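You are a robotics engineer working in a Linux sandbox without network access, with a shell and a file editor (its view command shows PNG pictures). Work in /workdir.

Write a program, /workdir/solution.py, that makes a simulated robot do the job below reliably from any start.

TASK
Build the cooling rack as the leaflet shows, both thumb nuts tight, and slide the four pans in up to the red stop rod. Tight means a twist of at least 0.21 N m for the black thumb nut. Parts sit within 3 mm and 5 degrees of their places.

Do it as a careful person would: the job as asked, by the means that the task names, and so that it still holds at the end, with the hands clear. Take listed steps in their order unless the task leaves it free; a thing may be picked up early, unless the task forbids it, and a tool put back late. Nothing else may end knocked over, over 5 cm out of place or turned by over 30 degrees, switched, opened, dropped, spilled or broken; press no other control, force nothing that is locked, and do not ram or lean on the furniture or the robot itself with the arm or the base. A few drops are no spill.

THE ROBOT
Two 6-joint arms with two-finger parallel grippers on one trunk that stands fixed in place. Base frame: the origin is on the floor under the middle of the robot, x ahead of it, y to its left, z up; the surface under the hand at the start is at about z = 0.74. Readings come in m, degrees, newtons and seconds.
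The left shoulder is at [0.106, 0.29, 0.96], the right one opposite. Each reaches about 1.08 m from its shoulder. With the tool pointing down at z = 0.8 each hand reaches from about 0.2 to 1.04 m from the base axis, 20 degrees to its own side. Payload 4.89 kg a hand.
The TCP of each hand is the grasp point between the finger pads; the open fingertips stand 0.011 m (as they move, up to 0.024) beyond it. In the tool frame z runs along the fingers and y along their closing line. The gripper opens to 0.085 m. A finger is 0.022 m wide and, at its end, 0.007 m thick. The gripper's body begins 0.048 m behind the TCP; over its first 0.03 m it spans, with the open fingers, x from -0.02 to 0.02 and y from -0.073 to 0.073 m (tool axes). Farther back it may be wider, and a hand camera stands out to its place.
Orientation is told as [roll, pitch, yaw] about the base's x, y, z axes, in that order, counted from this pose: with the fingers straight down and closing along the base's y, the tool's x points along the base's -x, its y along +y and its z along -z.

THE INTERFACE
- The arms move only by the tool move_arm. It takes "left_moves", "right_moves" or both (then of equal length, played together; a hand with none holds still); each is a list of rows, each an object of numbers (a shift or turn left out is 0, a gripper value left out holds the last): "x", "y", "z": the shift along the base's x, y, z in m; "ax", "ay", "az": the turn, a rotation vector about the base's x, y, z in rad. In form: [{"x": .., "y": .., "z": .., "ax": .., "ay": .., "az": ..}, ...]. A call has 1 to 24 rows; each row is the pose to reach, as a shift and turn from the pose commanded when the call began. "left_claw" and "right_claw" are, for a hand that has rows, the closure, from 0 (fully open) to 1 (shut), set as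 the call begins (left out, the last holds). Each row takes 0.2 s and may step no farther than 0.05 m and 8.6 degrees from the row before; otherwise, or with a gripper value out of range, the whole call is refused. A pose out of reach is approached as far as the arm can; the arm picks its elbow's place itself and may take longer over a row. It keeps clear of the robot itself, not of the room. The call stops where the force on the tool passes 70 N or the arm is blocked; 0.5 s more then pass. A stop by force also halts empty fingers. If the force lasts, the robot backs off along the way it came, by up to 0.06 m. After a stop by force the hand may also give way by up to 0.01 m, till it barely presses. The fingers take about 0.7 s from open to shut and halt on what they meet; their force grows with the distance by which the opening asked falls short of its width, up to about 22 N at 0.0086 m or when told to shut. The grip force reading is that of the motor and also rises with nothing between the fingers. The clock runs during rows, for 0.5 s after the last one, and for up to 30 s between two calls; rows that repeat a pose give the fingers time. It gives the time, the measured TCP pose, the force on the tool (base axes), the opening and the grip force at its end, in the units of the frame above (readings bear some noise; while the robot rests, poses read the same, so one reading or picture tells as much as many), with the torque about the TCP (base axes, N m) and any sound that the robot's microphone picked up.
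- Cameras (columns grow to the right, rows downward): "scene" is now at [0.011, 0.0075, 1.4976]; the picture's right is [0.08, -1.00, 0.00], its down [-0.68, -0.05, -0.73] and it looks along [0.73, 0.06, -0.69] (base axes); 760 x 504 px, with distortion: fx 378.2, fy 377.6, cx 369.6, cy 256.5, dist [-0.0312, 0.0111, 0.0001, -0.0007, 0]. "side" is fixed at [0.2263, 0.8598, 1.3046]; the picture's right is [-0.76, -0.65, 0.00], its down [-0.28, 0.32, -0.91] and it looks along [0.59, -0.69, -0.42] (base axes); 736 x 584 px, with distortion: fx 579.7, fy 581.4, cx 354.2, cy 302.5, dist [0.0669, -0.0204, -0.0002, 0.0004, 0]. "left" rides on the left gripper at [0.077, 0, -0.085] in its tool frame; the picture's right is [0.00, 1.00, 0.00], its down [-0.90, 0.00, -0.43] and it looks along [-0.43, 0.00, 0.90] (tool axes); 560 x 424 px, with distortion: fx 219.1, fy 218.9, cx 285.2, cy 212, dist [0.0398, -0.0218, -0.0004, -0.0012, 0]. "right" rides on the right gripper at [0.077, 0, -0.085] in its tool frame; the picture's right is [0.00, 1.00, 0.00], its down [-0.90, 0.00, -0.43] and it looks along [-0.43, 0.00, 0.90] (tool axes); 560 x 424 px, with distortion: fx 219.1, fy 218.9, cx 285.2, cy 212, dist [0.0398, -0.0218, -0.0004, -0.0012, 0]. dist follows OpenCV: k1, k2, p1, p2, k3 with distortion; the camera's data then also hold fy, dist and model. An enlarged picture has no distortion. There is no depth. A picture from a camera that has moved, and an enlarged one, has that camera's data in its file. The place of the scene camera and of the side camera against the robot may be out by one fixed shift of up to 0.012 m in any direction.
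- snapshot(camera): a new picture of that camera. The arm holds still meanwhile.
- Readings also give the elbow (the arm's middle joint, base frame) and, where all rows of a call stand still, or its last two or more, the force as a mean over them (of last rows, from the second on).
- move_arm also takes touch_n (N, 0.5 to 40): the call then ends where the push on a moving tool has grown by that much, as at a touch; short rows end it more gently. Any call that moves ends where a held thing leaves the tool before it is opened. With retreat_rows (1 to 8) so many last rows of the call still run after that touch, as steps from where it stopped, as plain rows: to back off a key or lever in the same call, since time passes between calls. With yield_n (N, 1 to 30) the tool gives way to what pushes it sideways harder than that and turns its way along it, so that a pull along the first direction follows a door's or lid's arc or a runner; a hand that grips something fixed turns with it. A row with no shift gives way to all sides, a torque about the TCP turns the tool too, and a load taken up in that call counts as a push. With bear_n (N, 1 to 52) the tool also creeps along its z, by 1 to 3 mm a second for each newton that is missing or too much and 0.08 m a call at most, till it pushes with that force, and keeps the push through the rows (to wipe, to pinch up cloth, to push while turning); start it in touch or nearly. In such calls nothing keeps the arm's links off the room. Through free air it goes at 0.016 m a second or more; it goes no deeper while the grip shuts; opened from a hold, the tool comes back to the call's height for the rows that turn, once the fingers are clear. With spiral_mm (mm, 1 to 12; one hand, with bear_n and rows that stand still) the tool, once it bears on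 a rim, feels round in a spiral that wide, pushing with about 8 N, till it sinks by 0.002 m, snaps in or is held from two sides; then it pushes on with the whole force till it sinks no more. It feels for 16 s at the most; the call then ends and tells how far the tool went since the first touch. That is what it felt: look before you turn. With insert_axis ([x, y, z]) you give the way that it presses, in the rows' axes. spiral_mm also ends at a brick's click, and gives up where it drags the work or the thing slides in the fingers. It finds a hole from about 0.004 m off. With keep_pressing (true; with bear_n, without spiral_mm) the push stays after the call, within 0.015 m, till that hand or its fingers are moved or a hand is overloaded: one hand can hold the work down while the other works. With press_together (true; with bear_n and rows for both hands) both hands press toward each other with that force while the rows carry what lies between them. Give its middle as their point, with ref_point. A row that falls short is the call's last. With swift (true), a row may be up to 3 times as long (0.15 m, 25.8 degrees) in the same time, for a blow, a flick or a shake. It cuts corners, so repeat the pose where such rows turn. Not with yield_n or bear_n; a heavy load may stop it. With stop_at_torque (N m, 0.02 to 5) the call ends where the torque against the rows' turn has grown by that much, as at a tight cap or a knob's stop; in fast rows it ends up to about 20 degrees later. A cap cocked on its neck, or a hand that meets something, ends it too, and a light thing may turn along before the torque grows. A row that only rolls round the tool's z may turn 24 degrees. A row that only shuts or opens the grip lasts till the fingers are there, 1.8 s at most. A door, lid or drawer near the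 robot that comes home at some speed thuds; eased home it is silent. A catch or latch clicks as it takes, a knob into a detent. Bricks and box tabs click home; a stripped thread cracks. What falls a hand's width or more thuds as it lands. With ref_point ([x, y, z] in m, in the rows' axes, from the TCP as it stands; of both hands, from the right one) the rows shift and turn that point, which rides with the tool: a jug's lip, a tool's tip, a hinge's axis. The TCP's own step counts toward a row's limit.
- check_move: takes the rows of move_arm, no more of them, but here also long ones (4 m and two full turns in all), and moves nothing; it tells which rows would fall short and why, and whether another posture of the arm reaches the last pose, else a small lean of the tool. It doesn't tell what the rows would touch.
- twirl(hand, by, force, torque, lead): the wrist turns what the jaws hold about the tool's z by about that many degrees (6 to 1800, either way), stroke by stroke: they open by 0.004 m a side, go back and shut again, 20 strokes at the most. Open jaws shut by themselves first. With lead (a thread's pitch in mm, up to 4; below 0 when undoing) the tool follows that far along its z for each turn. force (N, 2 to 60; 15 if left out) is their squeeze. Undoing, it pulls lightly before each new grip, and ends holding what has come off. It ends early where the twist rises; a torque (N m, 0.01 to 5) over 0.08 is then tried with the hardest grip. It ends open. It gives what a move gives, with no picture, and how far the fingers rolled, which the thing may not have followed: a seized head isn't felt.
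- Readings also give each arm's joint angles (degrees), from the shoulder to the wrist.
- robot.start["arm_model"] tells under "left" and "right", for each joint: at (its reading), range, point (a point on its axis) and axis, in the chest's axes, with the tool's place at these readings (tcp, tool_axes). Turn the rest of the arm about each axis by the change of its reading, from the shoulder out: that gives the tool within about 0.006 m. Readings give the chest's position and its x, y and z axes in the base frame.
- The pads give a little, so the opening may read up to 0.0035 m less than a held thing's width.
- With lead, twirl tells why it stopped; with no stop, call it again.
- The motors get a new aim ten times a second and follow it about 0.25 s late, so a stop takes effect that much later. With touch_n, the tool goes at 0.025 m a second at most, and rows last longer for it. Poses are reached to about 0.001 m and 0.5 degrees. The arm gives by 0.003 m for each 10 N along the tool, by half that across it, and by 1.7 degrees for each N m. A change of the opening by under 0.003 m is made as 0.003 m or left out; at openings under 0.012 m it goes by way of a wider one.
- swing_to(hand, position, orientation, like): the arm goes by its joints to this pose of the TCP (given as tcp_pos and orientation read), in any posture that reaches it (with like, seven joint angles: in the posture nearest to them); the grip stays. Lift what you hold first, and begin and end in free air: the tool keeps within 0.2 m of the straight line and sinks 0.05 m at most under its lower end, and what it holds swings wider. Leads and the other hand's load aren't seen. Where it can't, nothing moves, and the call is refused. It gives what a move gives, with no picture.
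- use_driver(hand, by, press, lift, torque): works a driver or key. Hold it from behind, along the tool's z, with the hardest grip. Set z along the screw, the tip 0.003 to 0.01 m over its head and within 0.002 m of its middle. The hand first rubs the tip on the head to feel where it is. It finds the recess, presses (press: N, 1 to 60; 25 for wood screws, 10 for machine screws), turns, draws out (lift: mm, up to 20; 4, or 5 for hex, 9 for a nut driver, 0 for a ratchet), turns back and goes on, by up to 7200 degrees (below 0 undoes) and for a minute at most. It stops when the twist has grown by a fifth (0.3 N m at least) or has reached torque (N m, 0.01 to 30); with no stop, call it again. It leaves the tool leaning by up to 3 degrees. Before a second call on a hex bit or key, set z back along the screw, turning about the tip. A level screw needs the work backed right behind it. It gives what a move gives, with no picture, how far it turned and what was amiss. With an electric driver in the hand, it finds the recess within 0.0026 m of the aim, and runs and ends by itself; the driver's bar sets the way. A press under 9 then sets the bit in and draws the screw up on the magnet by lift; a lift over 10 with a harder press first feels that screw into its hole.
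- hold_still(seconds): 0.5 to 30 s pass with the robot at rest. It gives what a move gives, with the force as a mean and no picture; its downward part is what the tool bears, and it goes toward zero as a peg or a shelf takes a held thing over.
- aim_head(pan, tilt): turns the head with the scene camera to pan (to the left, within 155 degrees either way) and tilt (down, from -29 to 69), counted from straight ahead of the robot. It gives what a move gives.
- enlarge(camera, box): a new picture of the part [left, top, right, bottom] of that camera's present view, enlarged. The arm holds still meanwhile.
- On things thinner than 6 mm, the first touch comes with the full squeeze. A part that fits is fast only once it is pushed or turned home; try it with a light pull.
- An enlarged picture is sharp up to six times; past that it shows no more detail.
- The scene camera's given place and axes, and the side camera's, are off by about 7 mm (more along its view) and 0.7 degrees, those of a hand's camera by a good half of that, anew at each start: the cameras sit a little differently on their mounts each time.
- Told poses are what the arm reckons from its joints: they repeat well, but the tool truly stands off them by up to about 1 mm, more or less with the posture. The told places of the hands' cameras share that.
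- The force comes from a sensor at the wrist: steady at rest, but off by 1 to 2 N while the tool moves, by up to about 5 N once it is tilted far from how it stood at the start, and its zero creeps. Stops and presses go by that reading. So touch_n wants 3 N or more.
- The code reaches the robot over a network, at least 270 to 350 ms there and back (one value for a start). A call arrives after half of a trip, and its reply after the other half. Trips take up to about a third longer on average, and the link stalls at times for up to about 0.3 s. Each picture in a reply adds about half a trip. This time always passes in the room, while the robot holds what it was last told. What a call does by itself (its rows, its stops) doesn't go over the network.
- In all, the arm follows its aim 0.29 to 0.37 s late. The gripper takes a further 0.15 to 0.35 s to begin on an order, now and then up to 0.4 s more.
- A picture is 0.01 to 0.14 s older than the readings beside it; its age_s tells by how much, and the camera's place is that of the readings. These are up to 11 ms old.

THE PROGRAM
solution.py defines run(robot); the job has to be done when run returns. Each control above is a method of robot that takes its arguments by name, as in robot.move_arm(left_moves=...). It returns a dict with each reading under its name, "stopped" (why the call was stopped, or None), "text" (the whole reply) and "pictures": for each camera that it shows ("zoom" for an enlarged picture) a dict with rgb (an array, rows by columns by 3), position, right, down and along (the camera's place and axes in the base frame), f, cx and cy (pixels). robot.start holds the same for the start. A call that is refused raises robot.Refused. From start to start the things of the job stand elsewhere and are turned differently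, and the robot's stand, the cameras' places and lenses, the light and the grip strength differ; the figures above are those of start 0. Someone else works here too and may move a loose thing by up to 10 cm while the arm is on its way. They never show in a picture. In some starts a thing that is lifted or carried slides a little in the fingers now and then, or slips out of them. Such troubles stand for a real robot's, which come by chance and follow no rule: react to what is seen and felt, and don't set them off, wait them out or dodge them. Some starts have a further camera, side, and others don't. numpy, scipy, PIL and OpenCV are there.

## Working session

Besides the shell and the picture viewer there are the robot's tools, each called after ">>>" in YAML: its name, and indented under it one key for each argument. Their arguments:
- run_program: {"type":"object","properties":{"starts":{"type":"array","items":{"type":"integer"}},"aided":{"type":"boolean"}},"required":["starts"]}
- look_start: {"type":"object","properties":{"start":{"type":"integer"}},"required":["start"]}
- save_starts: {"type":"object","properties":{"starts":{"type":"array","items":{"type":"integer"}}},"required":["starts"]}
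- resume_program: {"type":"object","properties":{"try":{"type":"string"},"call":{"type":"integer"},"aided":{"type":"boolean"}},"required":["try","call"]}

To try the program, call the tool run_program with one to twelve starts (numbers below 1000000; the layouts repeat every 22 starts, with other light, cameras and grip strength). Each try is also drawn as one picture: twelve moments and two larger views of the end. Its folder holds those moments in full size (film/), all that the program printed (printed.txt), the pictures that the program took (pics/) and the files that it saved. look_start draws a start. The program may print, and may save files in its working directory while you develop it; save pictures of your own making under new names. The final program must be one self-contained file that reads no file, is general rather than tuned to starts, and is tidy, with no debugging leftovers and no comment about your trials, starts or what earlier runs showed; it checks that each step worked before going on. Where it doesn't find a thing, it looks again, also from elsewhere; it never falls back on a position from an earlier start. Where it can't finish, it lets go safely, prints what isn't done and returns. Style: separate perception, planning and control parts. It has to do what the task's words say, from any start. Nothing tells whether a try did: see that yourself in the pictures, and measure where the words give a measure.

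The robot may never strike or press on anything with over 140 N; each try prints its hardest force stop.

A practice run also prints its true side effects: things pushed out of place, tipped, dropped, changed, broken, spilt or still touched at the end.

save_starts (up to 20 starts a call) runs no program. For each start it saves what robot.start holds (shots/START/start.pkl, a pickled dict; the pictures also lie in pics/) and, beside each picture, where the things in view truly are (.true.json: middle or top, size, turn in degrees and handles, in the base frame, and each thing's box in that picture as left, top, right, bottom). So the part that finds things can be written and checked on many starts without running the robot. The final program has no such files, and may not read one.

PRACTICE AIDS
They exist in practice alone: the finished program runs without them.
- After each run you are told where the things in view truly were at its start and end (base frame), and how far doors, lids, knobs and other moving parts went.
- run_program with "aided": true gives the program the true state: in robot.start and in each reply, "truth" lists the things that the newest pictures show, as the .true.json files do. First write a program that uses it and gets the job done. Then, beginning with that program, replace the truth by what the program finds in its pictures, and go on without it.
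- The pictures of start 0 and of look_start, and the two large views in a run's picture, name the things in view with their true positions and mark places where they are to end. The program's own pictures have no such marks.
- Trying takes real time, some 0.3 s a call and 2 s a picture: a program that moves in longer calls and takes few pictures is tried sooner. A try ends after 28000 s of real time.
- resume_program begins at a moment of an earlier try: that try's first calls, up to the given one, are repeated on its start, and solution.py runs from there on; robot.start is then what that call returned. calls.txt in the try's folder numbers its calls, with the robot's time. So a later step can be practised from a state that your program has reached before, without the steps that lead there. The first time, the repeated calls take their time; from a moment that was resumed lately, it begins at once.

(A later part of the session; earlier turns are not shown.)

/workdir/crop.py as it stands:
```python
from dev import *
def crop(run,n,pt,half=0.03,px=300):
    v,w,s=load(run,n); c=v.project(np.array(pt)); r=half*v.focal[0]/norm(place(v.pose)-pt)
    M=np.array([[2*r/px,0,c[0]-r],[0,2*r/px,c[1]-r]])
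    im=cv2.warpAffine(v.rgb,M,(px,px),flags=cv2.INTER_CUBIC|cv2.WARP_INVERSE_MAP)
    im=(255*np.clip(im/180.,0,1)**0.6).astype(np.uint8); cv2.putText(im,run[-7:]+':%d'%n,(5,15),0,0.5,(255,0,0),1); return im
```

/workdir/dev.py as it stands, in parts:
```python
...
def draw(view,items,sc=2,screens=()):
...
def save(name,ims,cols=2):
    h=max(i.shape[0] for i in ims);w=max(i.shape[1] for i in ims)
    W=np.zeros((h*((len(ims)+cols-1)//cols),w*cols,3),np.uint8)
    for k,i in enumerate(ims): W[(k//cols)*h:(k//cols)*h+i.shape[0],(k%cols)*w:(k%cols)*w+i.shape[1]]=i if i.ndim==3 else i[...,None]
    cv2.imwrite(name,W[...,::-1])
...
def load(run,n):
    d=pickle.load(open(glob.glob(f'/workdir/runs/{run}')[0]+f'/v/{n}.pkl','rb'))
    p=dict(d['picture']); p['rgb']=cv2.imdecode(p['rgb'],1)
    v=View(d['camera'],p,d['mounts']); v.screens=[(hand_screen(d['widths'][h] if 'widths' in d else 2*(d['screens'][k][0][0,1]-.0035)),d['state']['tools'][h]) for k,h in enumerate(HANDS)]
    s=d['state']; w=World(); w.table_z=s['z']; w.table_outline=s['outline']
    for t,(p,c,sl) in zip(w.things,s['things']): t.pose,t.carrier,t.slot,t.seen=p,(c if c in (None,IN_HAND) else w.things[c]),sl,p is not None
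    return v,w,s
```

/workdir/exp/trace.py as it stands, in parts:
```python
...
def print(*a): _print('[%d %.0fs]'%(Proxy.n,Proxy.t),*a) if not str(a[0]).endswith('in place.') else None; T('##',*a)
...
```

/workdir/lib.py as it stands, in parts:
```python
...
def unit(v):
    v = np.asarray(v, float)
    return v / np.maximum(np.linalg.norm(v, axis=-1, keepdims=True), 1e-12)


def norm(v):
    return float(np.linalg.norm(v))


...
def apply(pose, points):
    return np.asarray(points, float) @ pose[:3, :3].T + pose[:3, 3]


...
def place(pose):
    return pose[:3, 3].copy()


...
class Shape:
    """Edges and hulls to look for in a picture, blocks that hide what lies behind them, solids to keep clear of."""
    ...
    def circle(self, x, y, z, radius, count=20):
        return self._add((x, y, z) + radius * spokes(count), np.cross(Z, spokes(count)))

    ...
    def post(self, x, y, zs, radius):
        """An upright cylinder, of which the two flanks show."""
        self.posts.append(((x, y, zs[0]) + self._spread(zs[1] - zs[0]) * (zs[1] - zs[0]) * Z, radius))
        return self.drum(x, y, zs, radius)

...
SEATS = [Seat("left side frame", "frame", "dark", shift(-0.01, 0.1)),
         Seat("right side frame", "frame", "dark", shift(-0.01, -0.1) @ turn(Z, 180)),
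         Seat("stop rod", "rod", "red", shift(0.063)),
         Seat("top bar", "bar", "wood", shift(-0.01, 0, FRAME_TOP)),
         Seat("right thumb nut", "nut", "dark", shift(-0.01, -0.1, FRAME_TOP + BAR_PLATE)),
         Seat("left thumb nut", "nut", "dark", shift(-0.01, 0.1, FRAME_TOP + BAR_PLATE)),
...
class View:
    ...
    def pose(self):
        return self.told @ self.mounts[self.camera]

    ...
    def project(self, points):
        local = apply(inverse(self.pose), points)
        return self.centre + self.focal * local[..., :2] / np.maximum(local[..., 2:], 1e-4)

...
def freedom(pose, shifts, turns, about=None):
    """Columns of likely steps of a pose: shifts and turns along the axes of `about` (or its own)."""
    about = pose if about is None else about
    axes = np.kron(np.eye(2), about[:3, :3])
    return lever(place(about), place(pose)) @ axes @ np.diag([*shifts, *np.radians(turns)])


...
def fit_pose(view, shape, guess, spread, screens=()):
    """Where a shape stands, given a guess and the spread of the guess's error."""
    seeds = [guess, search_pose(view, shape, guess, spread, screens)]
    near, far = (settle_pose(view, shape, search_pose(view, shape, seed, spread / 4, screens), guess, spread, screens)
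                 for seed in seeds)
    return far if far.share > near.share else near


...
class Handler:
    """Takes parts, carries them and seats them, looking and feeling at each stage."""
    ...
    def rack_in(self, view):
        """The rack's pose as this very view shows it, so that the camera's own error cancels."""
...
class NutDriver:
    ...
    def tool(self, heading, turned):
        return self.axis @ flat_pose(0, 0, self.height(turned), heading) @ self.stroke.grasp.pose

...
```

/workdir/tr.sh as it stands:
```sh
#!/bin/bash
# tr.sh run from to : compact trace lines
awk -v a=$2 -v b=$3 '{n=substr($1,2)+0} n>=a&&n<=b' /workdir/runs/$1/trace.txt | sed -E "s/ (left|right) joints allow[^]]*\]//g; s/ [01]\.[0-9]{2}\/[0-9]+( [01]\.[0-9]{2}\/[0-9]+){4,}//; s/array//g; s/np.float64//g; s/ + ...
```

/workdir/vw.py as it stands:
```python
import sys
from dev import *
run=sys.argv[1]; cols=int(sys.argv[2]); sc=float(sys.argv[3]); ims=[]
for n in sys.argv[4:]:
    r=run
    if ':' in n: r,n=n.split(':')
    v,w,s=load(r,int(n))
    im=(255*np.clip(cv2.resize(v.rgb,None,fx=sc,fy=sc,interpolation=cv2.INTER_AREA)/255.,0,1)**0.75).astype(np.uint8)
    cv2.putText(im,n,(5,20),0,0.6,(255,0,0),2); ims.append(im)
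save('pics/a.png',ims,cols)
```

```bash
cd /workdir && grep -E "locate|regard|next_leg|##" runs/017_start15/trace.txt | sed -n 7,36p | sed -E "s/array//g; s/np.float64//g; s/ +/ /g; s/,//g; s/'//g;s/ [01]\.[0-9]{2}\/[0-9]+( [01]\.[0-9]{2}\/[0-9]+){4,}//" | cut -c1-150; python3 vw.py 017_start15 3 0.9 59 61 68
```

```text
[47 108s] ## The left side frame is in place.
[50 114s] next_leg ((9.4) left 1 air) 
[52 120s] locate (frame ([-0.8 -0.9 0.1 -0.1 0.1 -0.1])) 0.91/327 0.92/327 0.92/327
[55 127s] regard (frame toolframe ([-0.  -0.4 0.2 0.  0.3 -0.2]) ([-0.3 -0.  0.9]) 0.87)
[59 139s] regard (frame toolframe ([-5.4 -0.  -7.1 0.2 0.3 0.2]) ([-0.3 -0.  0.9]) 0.65)
[61 145s] locate (frame None) 0.45/332 0.50/346 0.50/357
[61 145s] ## Trying again: the frame no longer lies as it was seen.
[64 150s] next_leg ((9.3) left 14 air) 
[66 153s] regard (frame toolframe ([-0.1 -0.1 -1.5 0.2 0.4 0. ]) ([-0.3 -0.  0.9]) 0.63)
[68 159s] locate (frame None) 0.48/345 0.50/346 0.50/351
[68 159s] ## Trying again: the frame no longer lies as it was seen.
[71 165s] next_leg ((9.3) left 14 air) 
[73 168s] regard (frame toolframe ([-0.7 0.1 -0.2 0.3 1.3 -0.1]) ([-0.3 -0.  0.9]) 0.64)
[75 174s] locate (frame None) 0.47/330 0.50/347 0.50/351
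[75 174s] ## Trying again: the frame no longer lies as it was seen.
[78 180s] next_leg ((9.3) left 14 air) 
[80 183s] regard (frame toolframe ([-1.7 0.1 -1.4 0.2 1.2 -0. ]) ([-0.3 -0.  0.9]) 0.63)
[82 189s] locate (frame None) 0.50/331 0.50/351 0.49/348
[82 189s] ## Trying again: the frame no longer lies as it was seen.
[85 194s] next_leg ((9.3) left 14 air) 
[87 198s] regard (frame toolframe ([-5.6 0.1 -2.3 0.2 3.3 0.2]) ([-0.3 -0.  0.9]) 0.63)
[89 204s] locate (frame None) 0.46/334 0.53/359 0.55/358
[89 204s] ## Trying again: the frame no longer lies as it was seen.
[92 210s] next_leg ((9.3) left 14 air) 
[94 214s] regard (frame toolframe ([17.4 -0.3 21.7 -0.4 1.7 -0.5]) ([-0.3 -0.  0.9]) 0.88)
[96 220s] locate (frame ([ 1.2 0.9 -0.2 0.  -0.2 0.4])) 0.84/310 0.86/308 0.86/308
[99 227s] regard (frame toolframe ([-0.  -0.3 -0.1 -0.1 -0.2 -0.2]) ([-0.2 0.  0.4]) 0.76)
[101 233s] next_leg ((0.0) right 14 seat) 
[105 245s] regard (frame toolframe ([ 0.4 0.  0.1 0.2 -0.1 -0.1]) ([-0.2 0.  0.4]) 0.79)
[111 258s] ## The right side frame is in place.
```

View /workdir/pics/a.png

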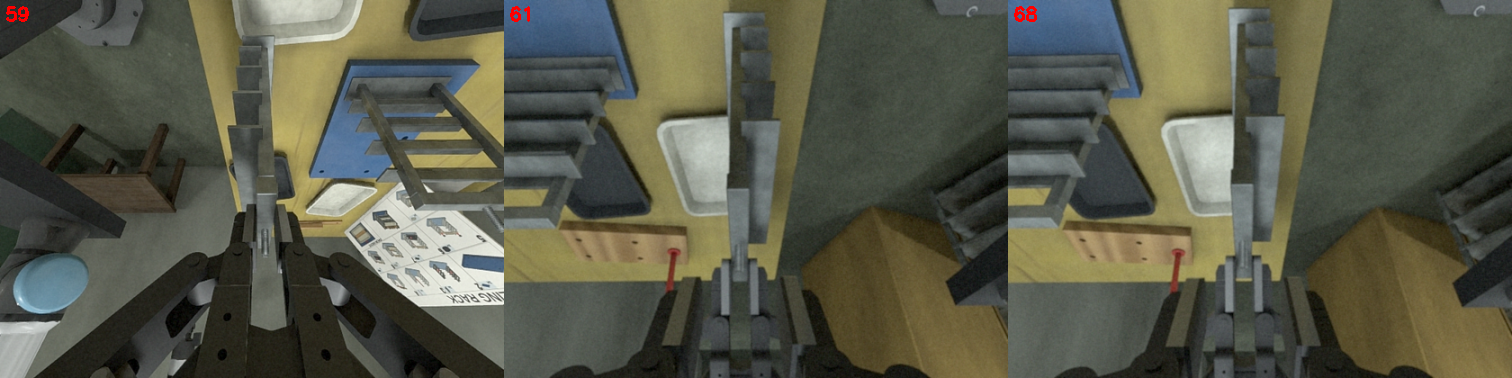

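```bash
cd /workdir && ./tr.sh 017_start13 207 232 '' 175 | grep -v survey | sed -E 's/ M \[[^]]*\]//' | head -32; echo;  ./tr.sh 017_start21 212 256 'locate|regard|misfit|##|next_leg|stopped' 200 | sed -E 's/ M \[[^]]*\]//'
```

```text
[207 470s] fit_fallen (nut 20 ([714 -76 746]) tilt 180 merit 0.80)
[207 470s] next_leg ((16.9) right 8 table) 
[208 482s] mv r 17 [0.6621 -0.0894 0.8085] [0.1 -44.8 14.7] F [-0.6 -0.2 1.5] w 0.04 0.1
[209 482s] locate (nut ([-0.2 2.5 0.6 -0.3 -0.2 -0. ])) 0.91/143 0.91/143 0.92/143
[210 486s] mv r 6 {touch_n: 6} [0.7035 -0.0774 0.7657] [0.1 -44.8 14.7] F [-0.7 1.0 1.2] w 0.04 0.1
[211 488s] mv r 1 [0.7034 -0.0773 0.7657] [0.1 -44.9 14.7] F [-0.7 0.4 1.1] w 0.0 17.9
[212 490s] mv r 1 [0.7034 -0.0773 0.7657] [0.1 -44.9 14.7] F [-0.7 0.8 1.3] w 0.04 0.0
[213 492s] mv r 6 [0.6631 -0.0882 0.8084] [0.1 -44.9 14.7] F [0.3 1.1 1.3] w 0.04 0.1
[213 492s] install raised [0.38/145 0.38/112 0.66/114 0.67/113 0.82/113 0.88/145 0.91/143 0.91/143 0.92/143]
[213 492s] ## Trying again: the fingers did not close on the nut.
[213 492s] ===== left thumb nut
[214 496s] mv r 17 [0.3998 -0.7595 1.0005] [0.0 -0.4 0.4] F [0.5 -0.1 0.9] w 0.04 0.0
[217 496s] fit_fallen (nut 1 ([726 -77 747]) tilt 180 merit 0.00)
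[218 496s] fit_fallen (nut 20 ([750 -7 746]) tilt 180 merit 0.80)
[218 496s] next_leg ((18.3) right 8 table) 
[219 511s] mv r 18 [0.7235 -0.0551 0.8083] [0.4 -44.7 59.7] F [-1.5 1.9 0.1] w 0.04 0.1
[220 511s] locate (nut ([-0.3 2.1 0.3 -0.1 -0.3 -0.3])) 0.93/143 0.94/144 0.92/144
[221 516s] mv r 6 {touch_n: 6} [0.7441 -0.0151 0.766] [-0.3 -44.9 60.1] F [-0.6 0.9 1.5] w 0.04 0.0
[222 518s] mv r 1 [0.7441 -0.015 0.766] [-0.3 -44.9 60.1] F [-0.9 1.0 1.4] w 0.028 21.8
[223 518s] regard (nut toolframe ([ 0.1 0.4 -0.  0.1 -0.2 -0.1]) ([ 0.2 -0.  -0.4]) 0.95)
[224 521s] mv r 6 [0.7438 -0.0151 0.8011] [-0.3 -44.9 60.1] F [-0.9 1.7 0.0] w 0.028 22.0
[225 527s] mv r 23 [0.6748 -0.401 0.7998] [-0.3 45.1 90.0] F [2.6 -0.3 2.0] w 0.0277 21.5
[226 527s] regard (nut toolframe ([ 0.3 0.  -0.2 -0.1 -0.1 0.1]) ([ 0.2 -0.  -0.4]) 0.91)
[227 529s] mv r 2 {touch_n: 6} [0.6748 -0.4007 0.7849] [0.4 45.0 90.5] F [2.3 -0.5 1.9] w 0.0277 21.7
[228 533s] mv r 11 {touch_n: 4} [0.6752 -0.4005 0.7643] [0.4 45.0 90.4] F [2.9 0.2 2.8] w 0.0277 22.1 stopped in row 11: the force on the tool changed by a
[229 535s] mv r 1 [0.6752 -0.4006 0.7642] [0.4 45.3 90.1] F [3.1 0.4 1.9] w 0.0409 0.1
[230 537s] mv r 6 [0.6749 -0.358 0.8062] [0.3 45.3 90.1] F [2.7 0.1 1.3] w 0.0409 0.1
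[230 537s] next_leg ((5.8) right 3 seat) 
[231 541s] mv r 14 [0.6744 -0.4284 0.8072] [9.7 0.8 -4.0] F [0.5 1.3 0.8] w 0.0409 0.0
[232 545s] mv r 14 [0.6748 -0.4923 0.7905] [0.2 60.3 -89.9] F [-1.2 3.1 0.6] w 0.0409 0.1

[212 459s] next_leg ((4.4) right 2 seat) 
[214 465s] locate (nut ([0.6 2.3 0.4 0.1 0.4 0.2])) 0.99/112 1.00/111 0.99/112
[217 472s] regard (nut toolframe ([-0.3 0.9 -0.2 0.2 0.1 -0.1]) ([-0.1 0.  0.1]) 0.96)
[221 486s] regard (nut toolframe ([-0.3 0.  0.5 0.1 -0.2 -0. ]) ([-0.1 0.  0.1]) 0.95)
[223 490s] mv r 9 {touch_n: 4} [0.8535 0.0481 0.9922] [0.5 -21.8 29.7] F [0.8 0.4 1.6] w 0.0281 34.9 stopped in row 8: the force on the tool changed by as much as was asked; the co
[225 492s] regard (nut toolframe ([ 0.1 0.  -0.1 0.  -0.  -0. ]) ([-0.1 0.  0.1]) 0.97)
[227 494s] regard (nut toolframe ([-0.1 -0.  0.1 -0.1 0.1 0. ]) ([-0.1 0.  0.1]) 0.97)
[229 499s] mv r 9 {touch_n: 4} [0.8537 0.0469 0.9925] [0.1 -21.9 30.3] F [0.8 0.1 1.7] w 0.0281 34.7 stopped in row 8: the force on the tool changed by as much as was asked; the co
[231 500s] regard (nut toolframe ([ 0.1 -0.  -0.1 0.  -0.1 -0. ]) ([-0.1 0.  0.1]) 0.95)
[233 502s] regard (nut toolframe ([-0.1 0.  0.1 0.  0.1 -0. ]) ([-0.1 0.  0.1]) 0.94)
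[238 511s] misfit (nut ([ 1.5 0.4 -2.1 -0.1 0.7 -0. ])) 0.99/111 0.99/111 0.94/63
[238 511s] ## Trying again: the nut sits 2.6 mm off its place.
[241 517s] next_leg ((4.7) left 2 seat) 
[243 523s] locate (nut ([ 1.9 -0.6 0.1 0.4 -0.4 0.2])) 0.99/111 0.99/111 1.00/111
[246 529s] regard (nut toolframe ([-0.1 -0.2 -0.1 -0.1 -0.  0.1]) ([-0.3 -0.  0.5]) 0.99)
[249 533s] regard (nut toolframe ([-0.2 -0.  0.3 -0.1 -0.  0. ]) ([-0.3 -0.  0.5]) 0.99)
[251 538s] mv l 9 {touch_n: 4} [0.8584 0.0545 0.992] [-0.1 -21.9 -75.0] F [-0.2 -0.3 1.3] w 0.0276 34.6 stopped in row 8: the force on the tool changed by as much as was asked; the
[253 539s] regard (nut toolframe ([ 0.1 0.  -0.1 0.1 -0.  -0. ]) ([-0.3 -0.  0.5]) 1.00)
[255 542s] regard (nut toolframe ([-0.1 0.  0.1 -0.1 0.  0. ]) ([-0.3 -0.  0.5]) 0.97)
```

```bash
cd /workdir && cat > stats.py <<'E'
import glob,re,sys,collections,numpy as np
np.set_printoptions(suppress=True,precision=1,linewidth=200)
R=collections.defaultdict(list); tries=collections.defaultdict(list)
for r in sorted(glob.glob('runs/'+sys.argv[1])):
    seat=None;k=0
    for l in open(r+'/trace.txt'):
        m=re.search(r"\[(\d+) \d+s\] misfit \('(\w+)', array\(\[([^]]*)\]",l)
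        if m: R[m[2]].append((np.array(eval(m[3])),r[6:8]+'_'+r[14:]+':'+m[1])); tries[m[2]].append((k,r[14:]+':'+m[1])); k=0
        if "'touch_n': 4" in l: k+=1
for k,r in R.items():
    a=np.array([x[0] for x in r]); r.sort(key=lambda x:-np.linalg.norm(x[0][:3]))
    print(k,len(a),'mean',a.mean(0),'sd',a.std(0),'maxrot',np.linalg.norm(a[:,3:],axis=1).max().round(1),*['%s%s'%(x[1],x[0][:3]) for x in r[:5]])
    print('   tries>1',[t for t in tries[k] if t[0]>1])
E
python3 stats.py '01[57]_*'
```

```text
frame 44 mean [ 0.  -0.1 -0.3 -0.  -0.   0.1] sd [0.2 0.2 0.2 0.1 0.1 0.2] maxrot 0.4 17_21:74[ 0.6 -0.4 -0.5] 17_14:75[-0.2 -0.6 -0.5] 15_11:75[ 0.4 -0.4 -0.5] 15_3:75[ 0.4 -0.1 -0.6] 17_20:74[ 0.3 -0.2 -0.6]
   tries>1 []
rod 22 mean [ 0.8 -0.2 -0.7 -0.1 -0.1 -0. ] sd [0.3 0.2 0.4 0.1 0.2 0.1] maxrot 0.7 17_13:96[ 1.3 -0.6 -1.2] 15_11:93[ 1.1 -0.4 -1.1] 17_17:94[ 1.1 -0.  -1.1] 15_8:94[ 1.1 -0.6 -0.9] 15_7:96[ 0.9  0.1 -1.1]
   tries>1 [(2, '12:99'), (2, '19:98'), (2, '20:103'), (2, '21:98')]
bar 22 mean [ 0.1  0.1 -0.   0.2  0.   0. ] sd [0.3 0.5 0.3 0.1 0.  0.1] maxrot 0.5 17_11:112[1.  0.7 0.2] 17_16:111[-0.1  1.2 -0.1] 15_2:112[ 0.5  1.  -0.1] 17_21:117[ 0.1  0.5 -1. ] 15_11:119[-0.2  0.3 -0.8]
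   tries>1 []
nut 81 mean [-0.1  0.2 -0.3 -0.2  0.1  0.1] sd [0.6 0.3 0.6 0.1 0.3 0.2] maxrot 0.7 17_21:238[ 1.5  0.4 -2.1] 17_11:225[ 1.3  0.6 -2. ] 15_8:200[-2.2  0.7 -0.3] 17_11:185[-1.8  0.8 -1. ] 17_21:138[ 0.6  0.7 -1.8]
   tries>1 [(2, '3:204'), (3, '7:209'), (3, '11:225'), (2, '13:136'), (2, '13:246'), (3, '16:135'), (7, '18:152'), (2, '21:138'), (3, '21:238'), (3, '21:264')]
pan 95 mean [-0.3 -0.1  0.2 -0.  -0.  -0. ] sd [0.6 0.5 0.5 0.1 0.1 0.2] maxrot 0.6 17_21:478[-2.5 -0.2 -0.5] 17_8:415[-0.7  1.2 -2. ] 17_8:391[-2.   0.  -1.3] 17_8:407[-1.4  0.1 -1.4] 17_21:426[-1.2 -1.  -0.9]
   tries>1 []
```

```bash
cd /workdir; ./tr.sh 017_start18 120 152 'regard|rack_in|misfit|touch_n: 4' 150 | sed -E 's/ M \[.*//' | head -14; ./tr.sh 017_start21 221 238 'rack_in' 150;  ./tr.sh 017_start16 120 135 'rack_in|regard' 150; python3 vw.py 017_start21 3 0.9 221 249 017_start18:$(grep -E "regard \('nut" runs/017_start18/trace.txt | sed -n 2p | cut -d' ' -f1 | tr -d '[')
```

```text
[120 290s] regard (nut toolframe ([-0.2 0.9 0.  0.4 0.5 -0.1]) ([ 0.3 -0.  -0.4]) 0.95)
[123 299s] regard (nut toolframe ([-0.2 0.  0.3 0.1 -0.2 -0. ]) ([ 0.3 -0.  -0.4]) 0.97)
[123 299s] rack_in [-1.3 0.2 -0.3 -0.1 -0.1 0.1] 0.79/552
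[125 304s] mv r 9 {touch_n: 4} [0.8589 -0.051 0.9903] [0.3 -15.1 60.3] F [0.5 0.0 1.6]
[127 305s] regard (nut toolframe ([ 0. -0. -0. -0. 0. -0.]) ([ 0.3 -0.  -0.4]) 0.90)
[127 305s] rack_in [-1.1 0.1 -0.2 -0.1 -0.1 0.1] 0.79/525
[129 310s] mv r 9 {touch_n: 4} [0.8591 -0.0503 0.9904] [0.5 -15.5 59.7] F [0.4 0.3 -0.6]
[131 312s] regard (nut toolframe ([-0. 0. 0. -0. -0. 0.]) ([ 0.3 -0.  -0.4]) 0.92)
[131 312s] rack_in [-1.1 0.2 -0.4 -0.1 -0.1 0.2] 0.78/539
[133 316s] mv r 9 {touch_n: 4} [0.8595 -0.0513 0.9903] [-0.1 -15.4 60.3] F [0.5 0.7 1.0]
[135 318s] regard (nut toolframe ([ 0. -0. 0. -0. -0. 0.]) ([ 0.3 -0.  -0.4]) 0.92)
[135 318s] rack_in [-1. -0. -0.2 -0.1 -0.1 0.2] 0.82/526
[137 322s] mv r 9 {touch_n: 4} [0.8591 -0.0505 0.9903] [0.6 -15.5 60.2] F [1.1 0.7 0.3]
[139 324s] regard (nut toolframe ([-0. 0. 0. -0. 0. 0.]) ([ 0.3 -0.  -0.4]) 0.89)
[221 486s] rack_in [-0.6 0.1 -0.4 -0. 0. 0.1] 0.98/58
[225 492s] rack_in [-0.2 -0.1 -0.1 -0. -0. 0. ] 0.88/49
[227 494s] rack_in [-0.5 -0.1 -0.4 -0. 0. 0.1] 0.97/58
[231 500s] rack_in [-0.2 -0.1 -0.1 -0. 0. 0. ] 0.83/48
[233 502s] rack_in [-0.5 0. -0.4 -0. 0. 0.1] 0.92/60
[238 511s] rack_in [-0.5 0.2 -0.4 -0. -0. 0. ] 0.94/63
[122 299s] regard (nut toolframe ([-0.2 -0.  0.3 -0.  -0.2 0. ]) ([ 0.  -0.  -0.1]) 0.95)
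[122 299s] rack_in [-0.5 1.1 0.4 0.1 0. -0. ] 0.78/552
[126 306s] regard (nut toolframe ([-0.1 0.  -0.  -0.  0.1 0. ]) ([ 0.  -0.  -0.1]) 0.97)
[126 306s] rack_in [-0.7 0.7 0.3 0.1 0. -0. ] 0.77/543
[130 312s] regard (nut toolframe ([-0.1 0.  0.  -0.  -0.1 0. ]) ([ 0.  -0.  -0.1]) 0.97)
[130 312s] rack_in [-0.6 0.9 0.4 0.1 0. 0. ] 0.76/543
[135 321s] rack_in [-0.3 0.8 0.4 0.2 0. 0. ] 0.92/384
```

View /workdir/pics/a.png

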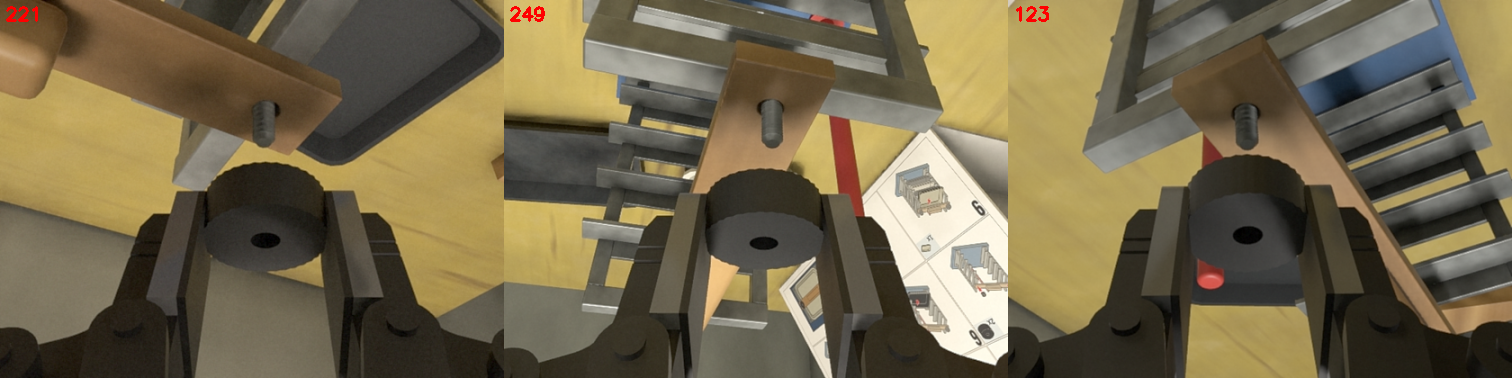

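```bash
cd /workdir && cat > t18.py <<'E'
from dev import *
from crop import crop
import re
def lineups(runs):
    for r in sorted(glob.glob('runs/'+runs)):
        last=None;seq=[];seat=''
        for l in open(r+'/trace.txt'):
            if '=====' in l: seat=l.split('=====')[1].strip(); seq=[]
            if 'nut' not in seat: continue
            n=int(l[1:].split()[0])
            if "regard ('nut" in l: last=n
            m=re.search(r"'touch_n': 4\} (\[[^]]*\])",l)
            if m: seq.append((last,np.array(eval(m[1]))))
            if "misfit (" in l and seq: yield r[5:],seat,seq; seq=[]
if __name__=='__main__':
  ims=[]
  for run,seat,seq in lineups('01[57]_*'):
    seq=[q for q in seq if q[1][2]>.9]
    v,w,s=load(run,seq[0][0]); S=[x for x in SEATS if x.name==seat][0]
    H=Handler(w,None,None); g=H.rack_in(v)@S.pose
    st=Shape(0.0006).post(0,0,(0.001,0.010),0.00295).circle(0,0,0.012,0.0017,24)
    f=fit_pose(v,st,g,freedom(g,(.001,.001,.00001),(.01,.01,.01)))
    h=s['hold']; tool=s['tools'][h[0]]; ax=unit(tool[:3,0]*(1,1,0)); ay=tool[:3,1]; d=(place(f.pose)-place(g))*1000
    off=(tool@h[2])[:3,3]-tool[:3,3]
    if len(seq)>1 or norm(d)>0.7: print(run[1:3],run[9:],seat[0],h[0][0],'stud %5.1f %5.1f  %.2f'%(d@ax,d@ay,f.share),*['(%.1f %.1f h%.1f)'%((e:=(q[1]+off-place(f.pose))*1000)@ax,e@ay,e[2]) for q in seq])
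    if len(seq)>2:
        im=draw(v,[(st,f.pose)],3); c=(v.project(apply(f.pose,(0,0,.006)))*3).astype(int); ims.append(im[c[1]-130:c[1]+130,c[0]-110:c[0]+110])
  save('pics/a.png',ims,6)
E
python3 t18.py
```

```text
15 10 r r stud  -0.8  -0.2  0.94 (1.1 -0.6 h6.3)
15 10 l r stud  -0.8  -0.2  0.98 (1.0 -0.0 h6.6)
15 3 r r stud  -0.8  -0.2  0.96 (0.7 -1.1 h6.5)
15 3 l r stud  -0.8  -0.1  0.96 (0.5 -0.3 h10.4) (0.2 -0.3 h6.4)
15 4 l r stud  -0.7  -0.1  0.96 (0.9 0.1 h6.2)
15 5 r r stud  -1.2  -0.2  0.91 (1.0 0.2 h7.0)
15 5 l r stud  -0.8  -0.1  0.93 (1.1 -0.2 h6.8)
15 6 r r stud  -0.8  -0.3  0.94 (0.6 0.1 h6.5)
15 7 l r stud  -0.7  -0.2  0.91 (0.5 -0.4 h10.5) (0.7 -0.5 h10.5) (0.2 -0.1 h5.8)
15 9 l r stud  -0.8  -0.2  0.96 (1.2 0.1 h6.2)
17 11 l r stud  -0.4  -0.2  0.94 (-0.3 -0.2 h10.1) (0.9 0.2 h10.2) (-0.8 -0.5 h9.4)
17 13 r r stud  -0.2  -0.1  0.85 (0.7 0.0 h10.4) (0.4 -0.2 h5.7)
17 16 r r stud  -0.8  -0.3  0.94 (1.1 -0.1 h10.4) (1.2 -0.3 h10.7) (0.7 -1.2 h6.3)
17 18 r r stud  -0.6  -0.3  0.93 (1.0 -0.1 h10.5) (0.3 0.1 h10.6) (0.9 -0.8 h10.5) (0.4 -0.0 h10.5) (1.2 0.6 h11.5) (1.4 -0.8 h10.8) (0.4 -0.8 h5.9)
17 21 r r stud  -0.0  -0.8  0.94 (1.2 0.6 h10.7) (-0.2 -0.0 h9.1)
17 21 l r stud  -0.4  -0.4  0.96 (0.8 0.4 h10.5) (1.2 -0.7 h10.8) (-0.3 -0.2 h5.0)
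17 21 l l stud  -0.4   0.8  1.00 (0.1 -0.7 h10.1) (0.3 -1.3 h10.2) (1.0 -0.6 h5.5)
17 8 l r stud  -0.7  -0.1  0.93 (1.1 0.2 h6.9)
```

View /workdir/pics/a.png

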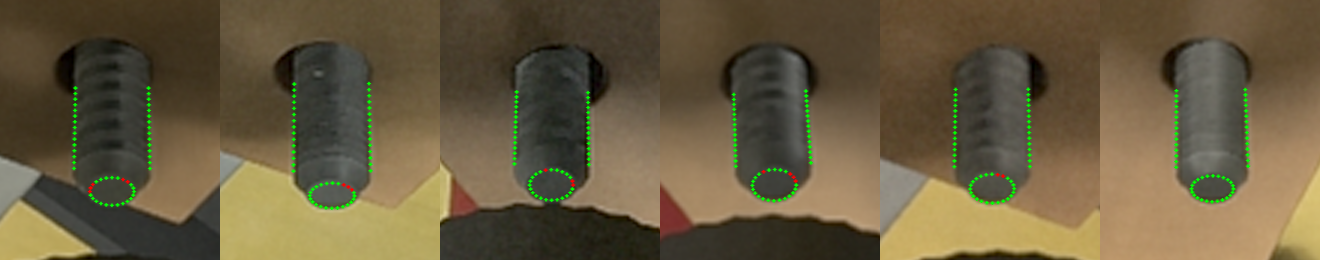

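```bash
cd /workdir && g(){ ./tr.sh "$@" | sed -E 's/ M \[[^]]*\]//; s/: the force on.*//; s/ w 0[.0-9 ]*/ /'; }; g 017_start12 84 99 'regard|rack_in|touch_n' 150; g 017_start21 86 98 'regard|rack_in|touch_n' 150; echo; g 017_start21 455 490 'regard|rack_in|touch_n|misfit' 150
```

```text
[84 198s] regard (rod toolframe ([ 0.3 -0.2 -0.1 -0.  -0.1 -0. ]) ([ 0.1 -0.  -0.4]) 0.94)
[87 206s] regard (rod toolframe ([-0.1 -0.  0.1 0.  0.1 -0. ]) ([ 0.1 -0.  -0.4]) 0.92)
[87 206s] rack_in [-1.1 0.5 0.3 -0. -0.1 -0. ] 0.76/567
[88 208s] mv r 1 {touch_n: 6} [0.9321 -0.0998 0.9346] [0.0 -44.9 0.1] F [-0.7 -2.1 0.3] 
[89 211s] mv r 15 {touch_n: 4} [0.9322 -0.0999 0.9289] [0.0 -45.0 0.1] F [-0.4 -1.9 1.3] stopped in row 7: the force
[91 212s] regard (rod toolframe ([ 0.  0.  0.  0.  0.1 -0. ]) ([ 0.1 -0.  -0.4]) 0.96)
[91 212s] rack_in [-1. 0.3 0.3 -0. -0.1 -0. ] 0.78/589
[93 214s] regard (rod toolframe ([-0. 0. 0. 0. 0. -0.]) ([ 0.1 -0.  -0.4]) 0.94)
[93 214s] rack_in [-1. 0.5 0.4 -0. -0.1 -0.1] 0.77/580
[94 217s] mv r 1 {touch_n: 6} [0.9323 -0.1001 0.9346] [0.5 -45.4 -0.3] F [-0.9 -2.2 0.3] 
[95 220s] mv r 15 {touch_n: 4} [0.9316 -0.1002 0.9142] [0.4 -45.8 -0.2] F [0.2 -2.6 3.0] 
[96 222s] mv r 2 {touch_n: 8} [0.9316 -0.1002 0.9142] [0.4 -45.7 -0.2] F [-0.1 -2.8 9.0] 
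[99 226s] rack_in [-1.1 0.5 0.5 -0. -0.1 -0. ] 0.81/645
[86 196s] regard (rod toolframe ([ 1.3 0.1 1.5 0.1 0.1 -0.1]) ([ 0.1 0.  -0.5]) 0.96)
[86 196s] rack_in [ 2.2 0.1 -0.8 0.1 -0. -0.1] 0.78/561
[87 198s] mv l 1 {touch_n: 6} [0.9319 -0.0495 0.9362] [0.0 -45.3 -15.0] F [0.4 0.6 -0.3] 
[88 200s] mv l 15 {touch_n: 4} [0.9314 -0.0498 0.9311] [0.0 -45.3 -15.0] F [0.4 0.4 0.9] stopped in row 8: the forc
[90 202s] regard (rod toolframe ([-0. 0. -0. -0. -0. 0.]) ([ 0.1 0.  -0.5]) 0.96)
[90 202s] rack_in [ 2.1 0.3 -0.9 0. -0. -0. ] 0.78/538
[92 204s] regard (rod toolframe ([-0. -0. 0. 0. 0. -0.]) ([ 0.1 0.  -0.5]) 0.96)
[92 204s] rack_in [ 2. 0.1 -0.9 0.1 -0. -0.1] 0.77/539
[93 206s] mv l 1 {touch_n: 6} [0.9317 -0.0492 0.9365] [0.0 -45.3 -15.5] F [0.4 0.5 -0.1] 
[94 210s] mv l 15 {touch_n: 4} [0.932 -0.0496 0.9161] [0.2 -45.8 -15.1] F [0.4 0.0 2.8] 
[95 212s] mv l 2 {touch_n: 8} [0.9317 -0.0495 0.9162] [0.2 -45.9 -15.1] F [0.2 0.2 8.0] 
[98 216s] rack_in [ 1.9 0.2 -0.8 0.1 -0. -0. ] 0.76/699

[455 1001s] mv l 5 {touch_n: 6} [0.9268 0.1747 0.7691] [-22.9 -0.2 80.2] F [-1.6 0.2 0.3] 
[457 1002s] regard (pan toolframe ([-0.4 -0.1 0.2 0.4 0.1 0.1]) ([ 0.3 0.3 -0.6]) 0.95)
[460 1010s] regard (pan toolframe ([ 0.  -0.3 5.5 -1.5 -0.3 0.1]) ([ 0.3 0.3 -0.6]) 0.89)
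[461 1012s] mv l 1 {touch_n: 6} [0.8828 0.3071 0.7935] [-23.8 0.7 -0.1] F [-1.8 0.1 -0.9] 
[462 1015s] mv l 11 {touch_n: 4} [0.8832 0.3072 0.7735] [-23.7 0.2 -0.1] F [-1.6 0.2 1.3] 
[467 1027s] mv l 5 {touch_n: 6} [0.8166 0.2113 0.7691] [22.7 0.3 -89.9] F [-0.8 0.3 0.9] 
[469 1029s] regard (pan toolframe ([-0.2 0.  -0.1 -0.1 -0.1 0.1]) ([ 0.1 -0.1 -0.2]) 1.00)
[472 1038s] regard (pan toolframe ([-0.  -0.  0.1 -0.2 0.  -0. ]) ([ 0.1 -0.1 -0.2]) 0.99)
[472 1038s] rack_in [ 0.2 -0. -0.7 -0. -0. -0.1] 0.63/524
[473 1045s] mv l 12 {touch_n: 5} [0.7801 -0.0493 0.8964] [22.2 0.0 -90.1] F [-1.9 1.0 -0.7] 
[474 1048s] mv l 6 {touch_n: 5} [0.7918 -0.0494 0.8961] [22.2 0.0 -90.1] F [-1.6 1.0 -1.4] 
[478 1054s] rack_in [ 2.3 0.1 -0.5 0. 0. 0. ] 0.75/745
[478 1054s] misfit (pan ([-2.5 -0.2 -0.5 0.1 -0.  -0.2])) 0.86/296 0.85/302 0.75/745
[480 1062s] mv l 6 {touch_n: 6} [0.7911 -0.0497 0.8957] [22.6 0.0 -90.4] F [-1.5 0.4 0.8] 
[482 1066s] mv l 6 {touch_n: 6} [0.7938 -0.0494 0.8959] [22.4 0.0 -90.4] F [-2.2 0.6 0.5] 
[486 1073s] rack_in [ 1.9 -0.2 -0.7 0. -0. 0.1] 0.70/761
[486 1073s] misfit (pan ([ 0.7 0.3 -0.9 0.  -0.1 -0.3])) 0.79/294 0.85/315 0.70/761
```

```bash
cd /workdir && ls runs/017_start21 | head -20; python3 - <<'E'
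from dev import *
import re
T={8:(860,861,860,861),11:(861,861,860,860),12:(862,861,861,862),13:(860,861,861,861),14:(861,861,862,862),15:(861,862,861,862),16:(861,861,861,860),17:(861,862,861,862),18:(861,861,861,862),19:(861,862,861,861),20:(861,862,862,862),21:(860,860,860,860)}
A=[]
for s,t in T.items():
    run='017_start%d'%s; k=0; out=[]; c=0
    for l in open('runs/%s/trace.txt'%run):
        m=re.search(r"\[(\d+) \d+s\] misfit \('pan', array\((\[[^]]*\])",l)
        if m: n=int(m[1]); d=np.array(eval(m[2])); c+=1
        if 'pan is in place' in l:
            v,w,_=load(run,n); ray=unit(place(w.base.pose@SEATS[6+k].pose)+.015*Z-place(v.pose)); x=d[0]-ray[0]*d[2]/ray[2]
            A.append((d[0],x,t[k]-861.2)); out.append('%4.1f %4.1f|%4.1f n%d  '%(*A[-1],c)); k+=1; c=0
    print(s,*out,ray)
A=np.array(A); print([(np.mean(A[:,i]-A[:,2]).round(2),np.std(A[:,i]-A[:,2]).round(2)) for i in (0,1)])
E
```

```text
calls.txt
film
film.png
pics
printed.txt
solution.py
trace.txt
v
8 -0.9 -1.7|-1.2 n3   -0.9 -0.3|-0.2 n2   -0.7 -3.8|-1.2 n4   -0.1  0.1|-0.2 n2   [ 0.83  0.14 -0.55]
11  0.8  0.3|-0.2 n3   -0.8 -0.5|-0.2 n1   -0.6 -0.4|-1.2 n2   -0.9 -0.6|-1.2 n1   [ 0.84 -0.15 -0.53]
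12  0.3  0.9| 0.8 n1   -0.2  0.3|-0.2 n1   -0.2 -0.1|-0.2 n1    0.1  1.1| 0.8 n1   [ 0.84  0.14 -0.53]
13 -0.6 -0.9|-1.2 n1    0.2  0.4|-0.2 n1    0.1  0.4|-0.2 n1   -0.0  1.2|-0.2 n1   [ 0.83  0.16 -0.54]
14 -0.1  0.1|-0.2 n1   -0.4  0.4|-0.2 n1   -0.2  0.9| 0.8 n1   -0.3  1.2| 0.8 n2   [ 0.82  0.15 -0.55]
15 -0.2  0.1|-0.2 n1   -0.1  1.1| 0.8 n1   -0.5  0.1|-0.2 n1   -0.4  1.0| 0.8 n1   [ 0.83  0.15 -0.53]
16 -0.2 -0.0|-0.2 n1    0.3  0.3|-0.2 n1   -0.4 -0.1|-0.2 n1   -0.4 -0.2|-1.2 n1   [ 0.84  0.14 -0.52]
17 -0.3  0.0|-0.2 n1    0.5  1.1| 0.8 n1   -0.1  0.4|-0.2 n1    0.5  1.6| 0.8 n1   [ 0.83  0.14 -0.54]
18 -0.1  0.2|-0.2 n1    0.1  0.9|-0.2 n1    0.1  0.6|-0.2 n1    0.1  1.4| 0.8 n1   [ 0.84  0.16 -0.52]
19 -0.2  0.1|-0.2 n1    0.2  0.8| 0.8 n1   -0.0  0.6|-0.2 n1   -0.3  0.6|-0.2 n1   [ 0.83  0.14 -0.53]
20 -0.3  0.3|-0.2 n1    0.1  0.9| 0.8 n1   -0.0  1.0| 0.8 n1   -0.0  1.6| 0.8 n1   [ 0.83  0.14 -0.54]
21 -0.9 -1.5|-1.2 n3   -0.8 -1.6|-1.2 n3    0.7 -0.7|-1.2 n2   -0.2 -1.1|-1.2 n1   [ 0.83  0.15 -0.54]
[(np.float64(-0.03), np.float64(0.6)), (np.float64(0.31), np.float64(0.57))]
```

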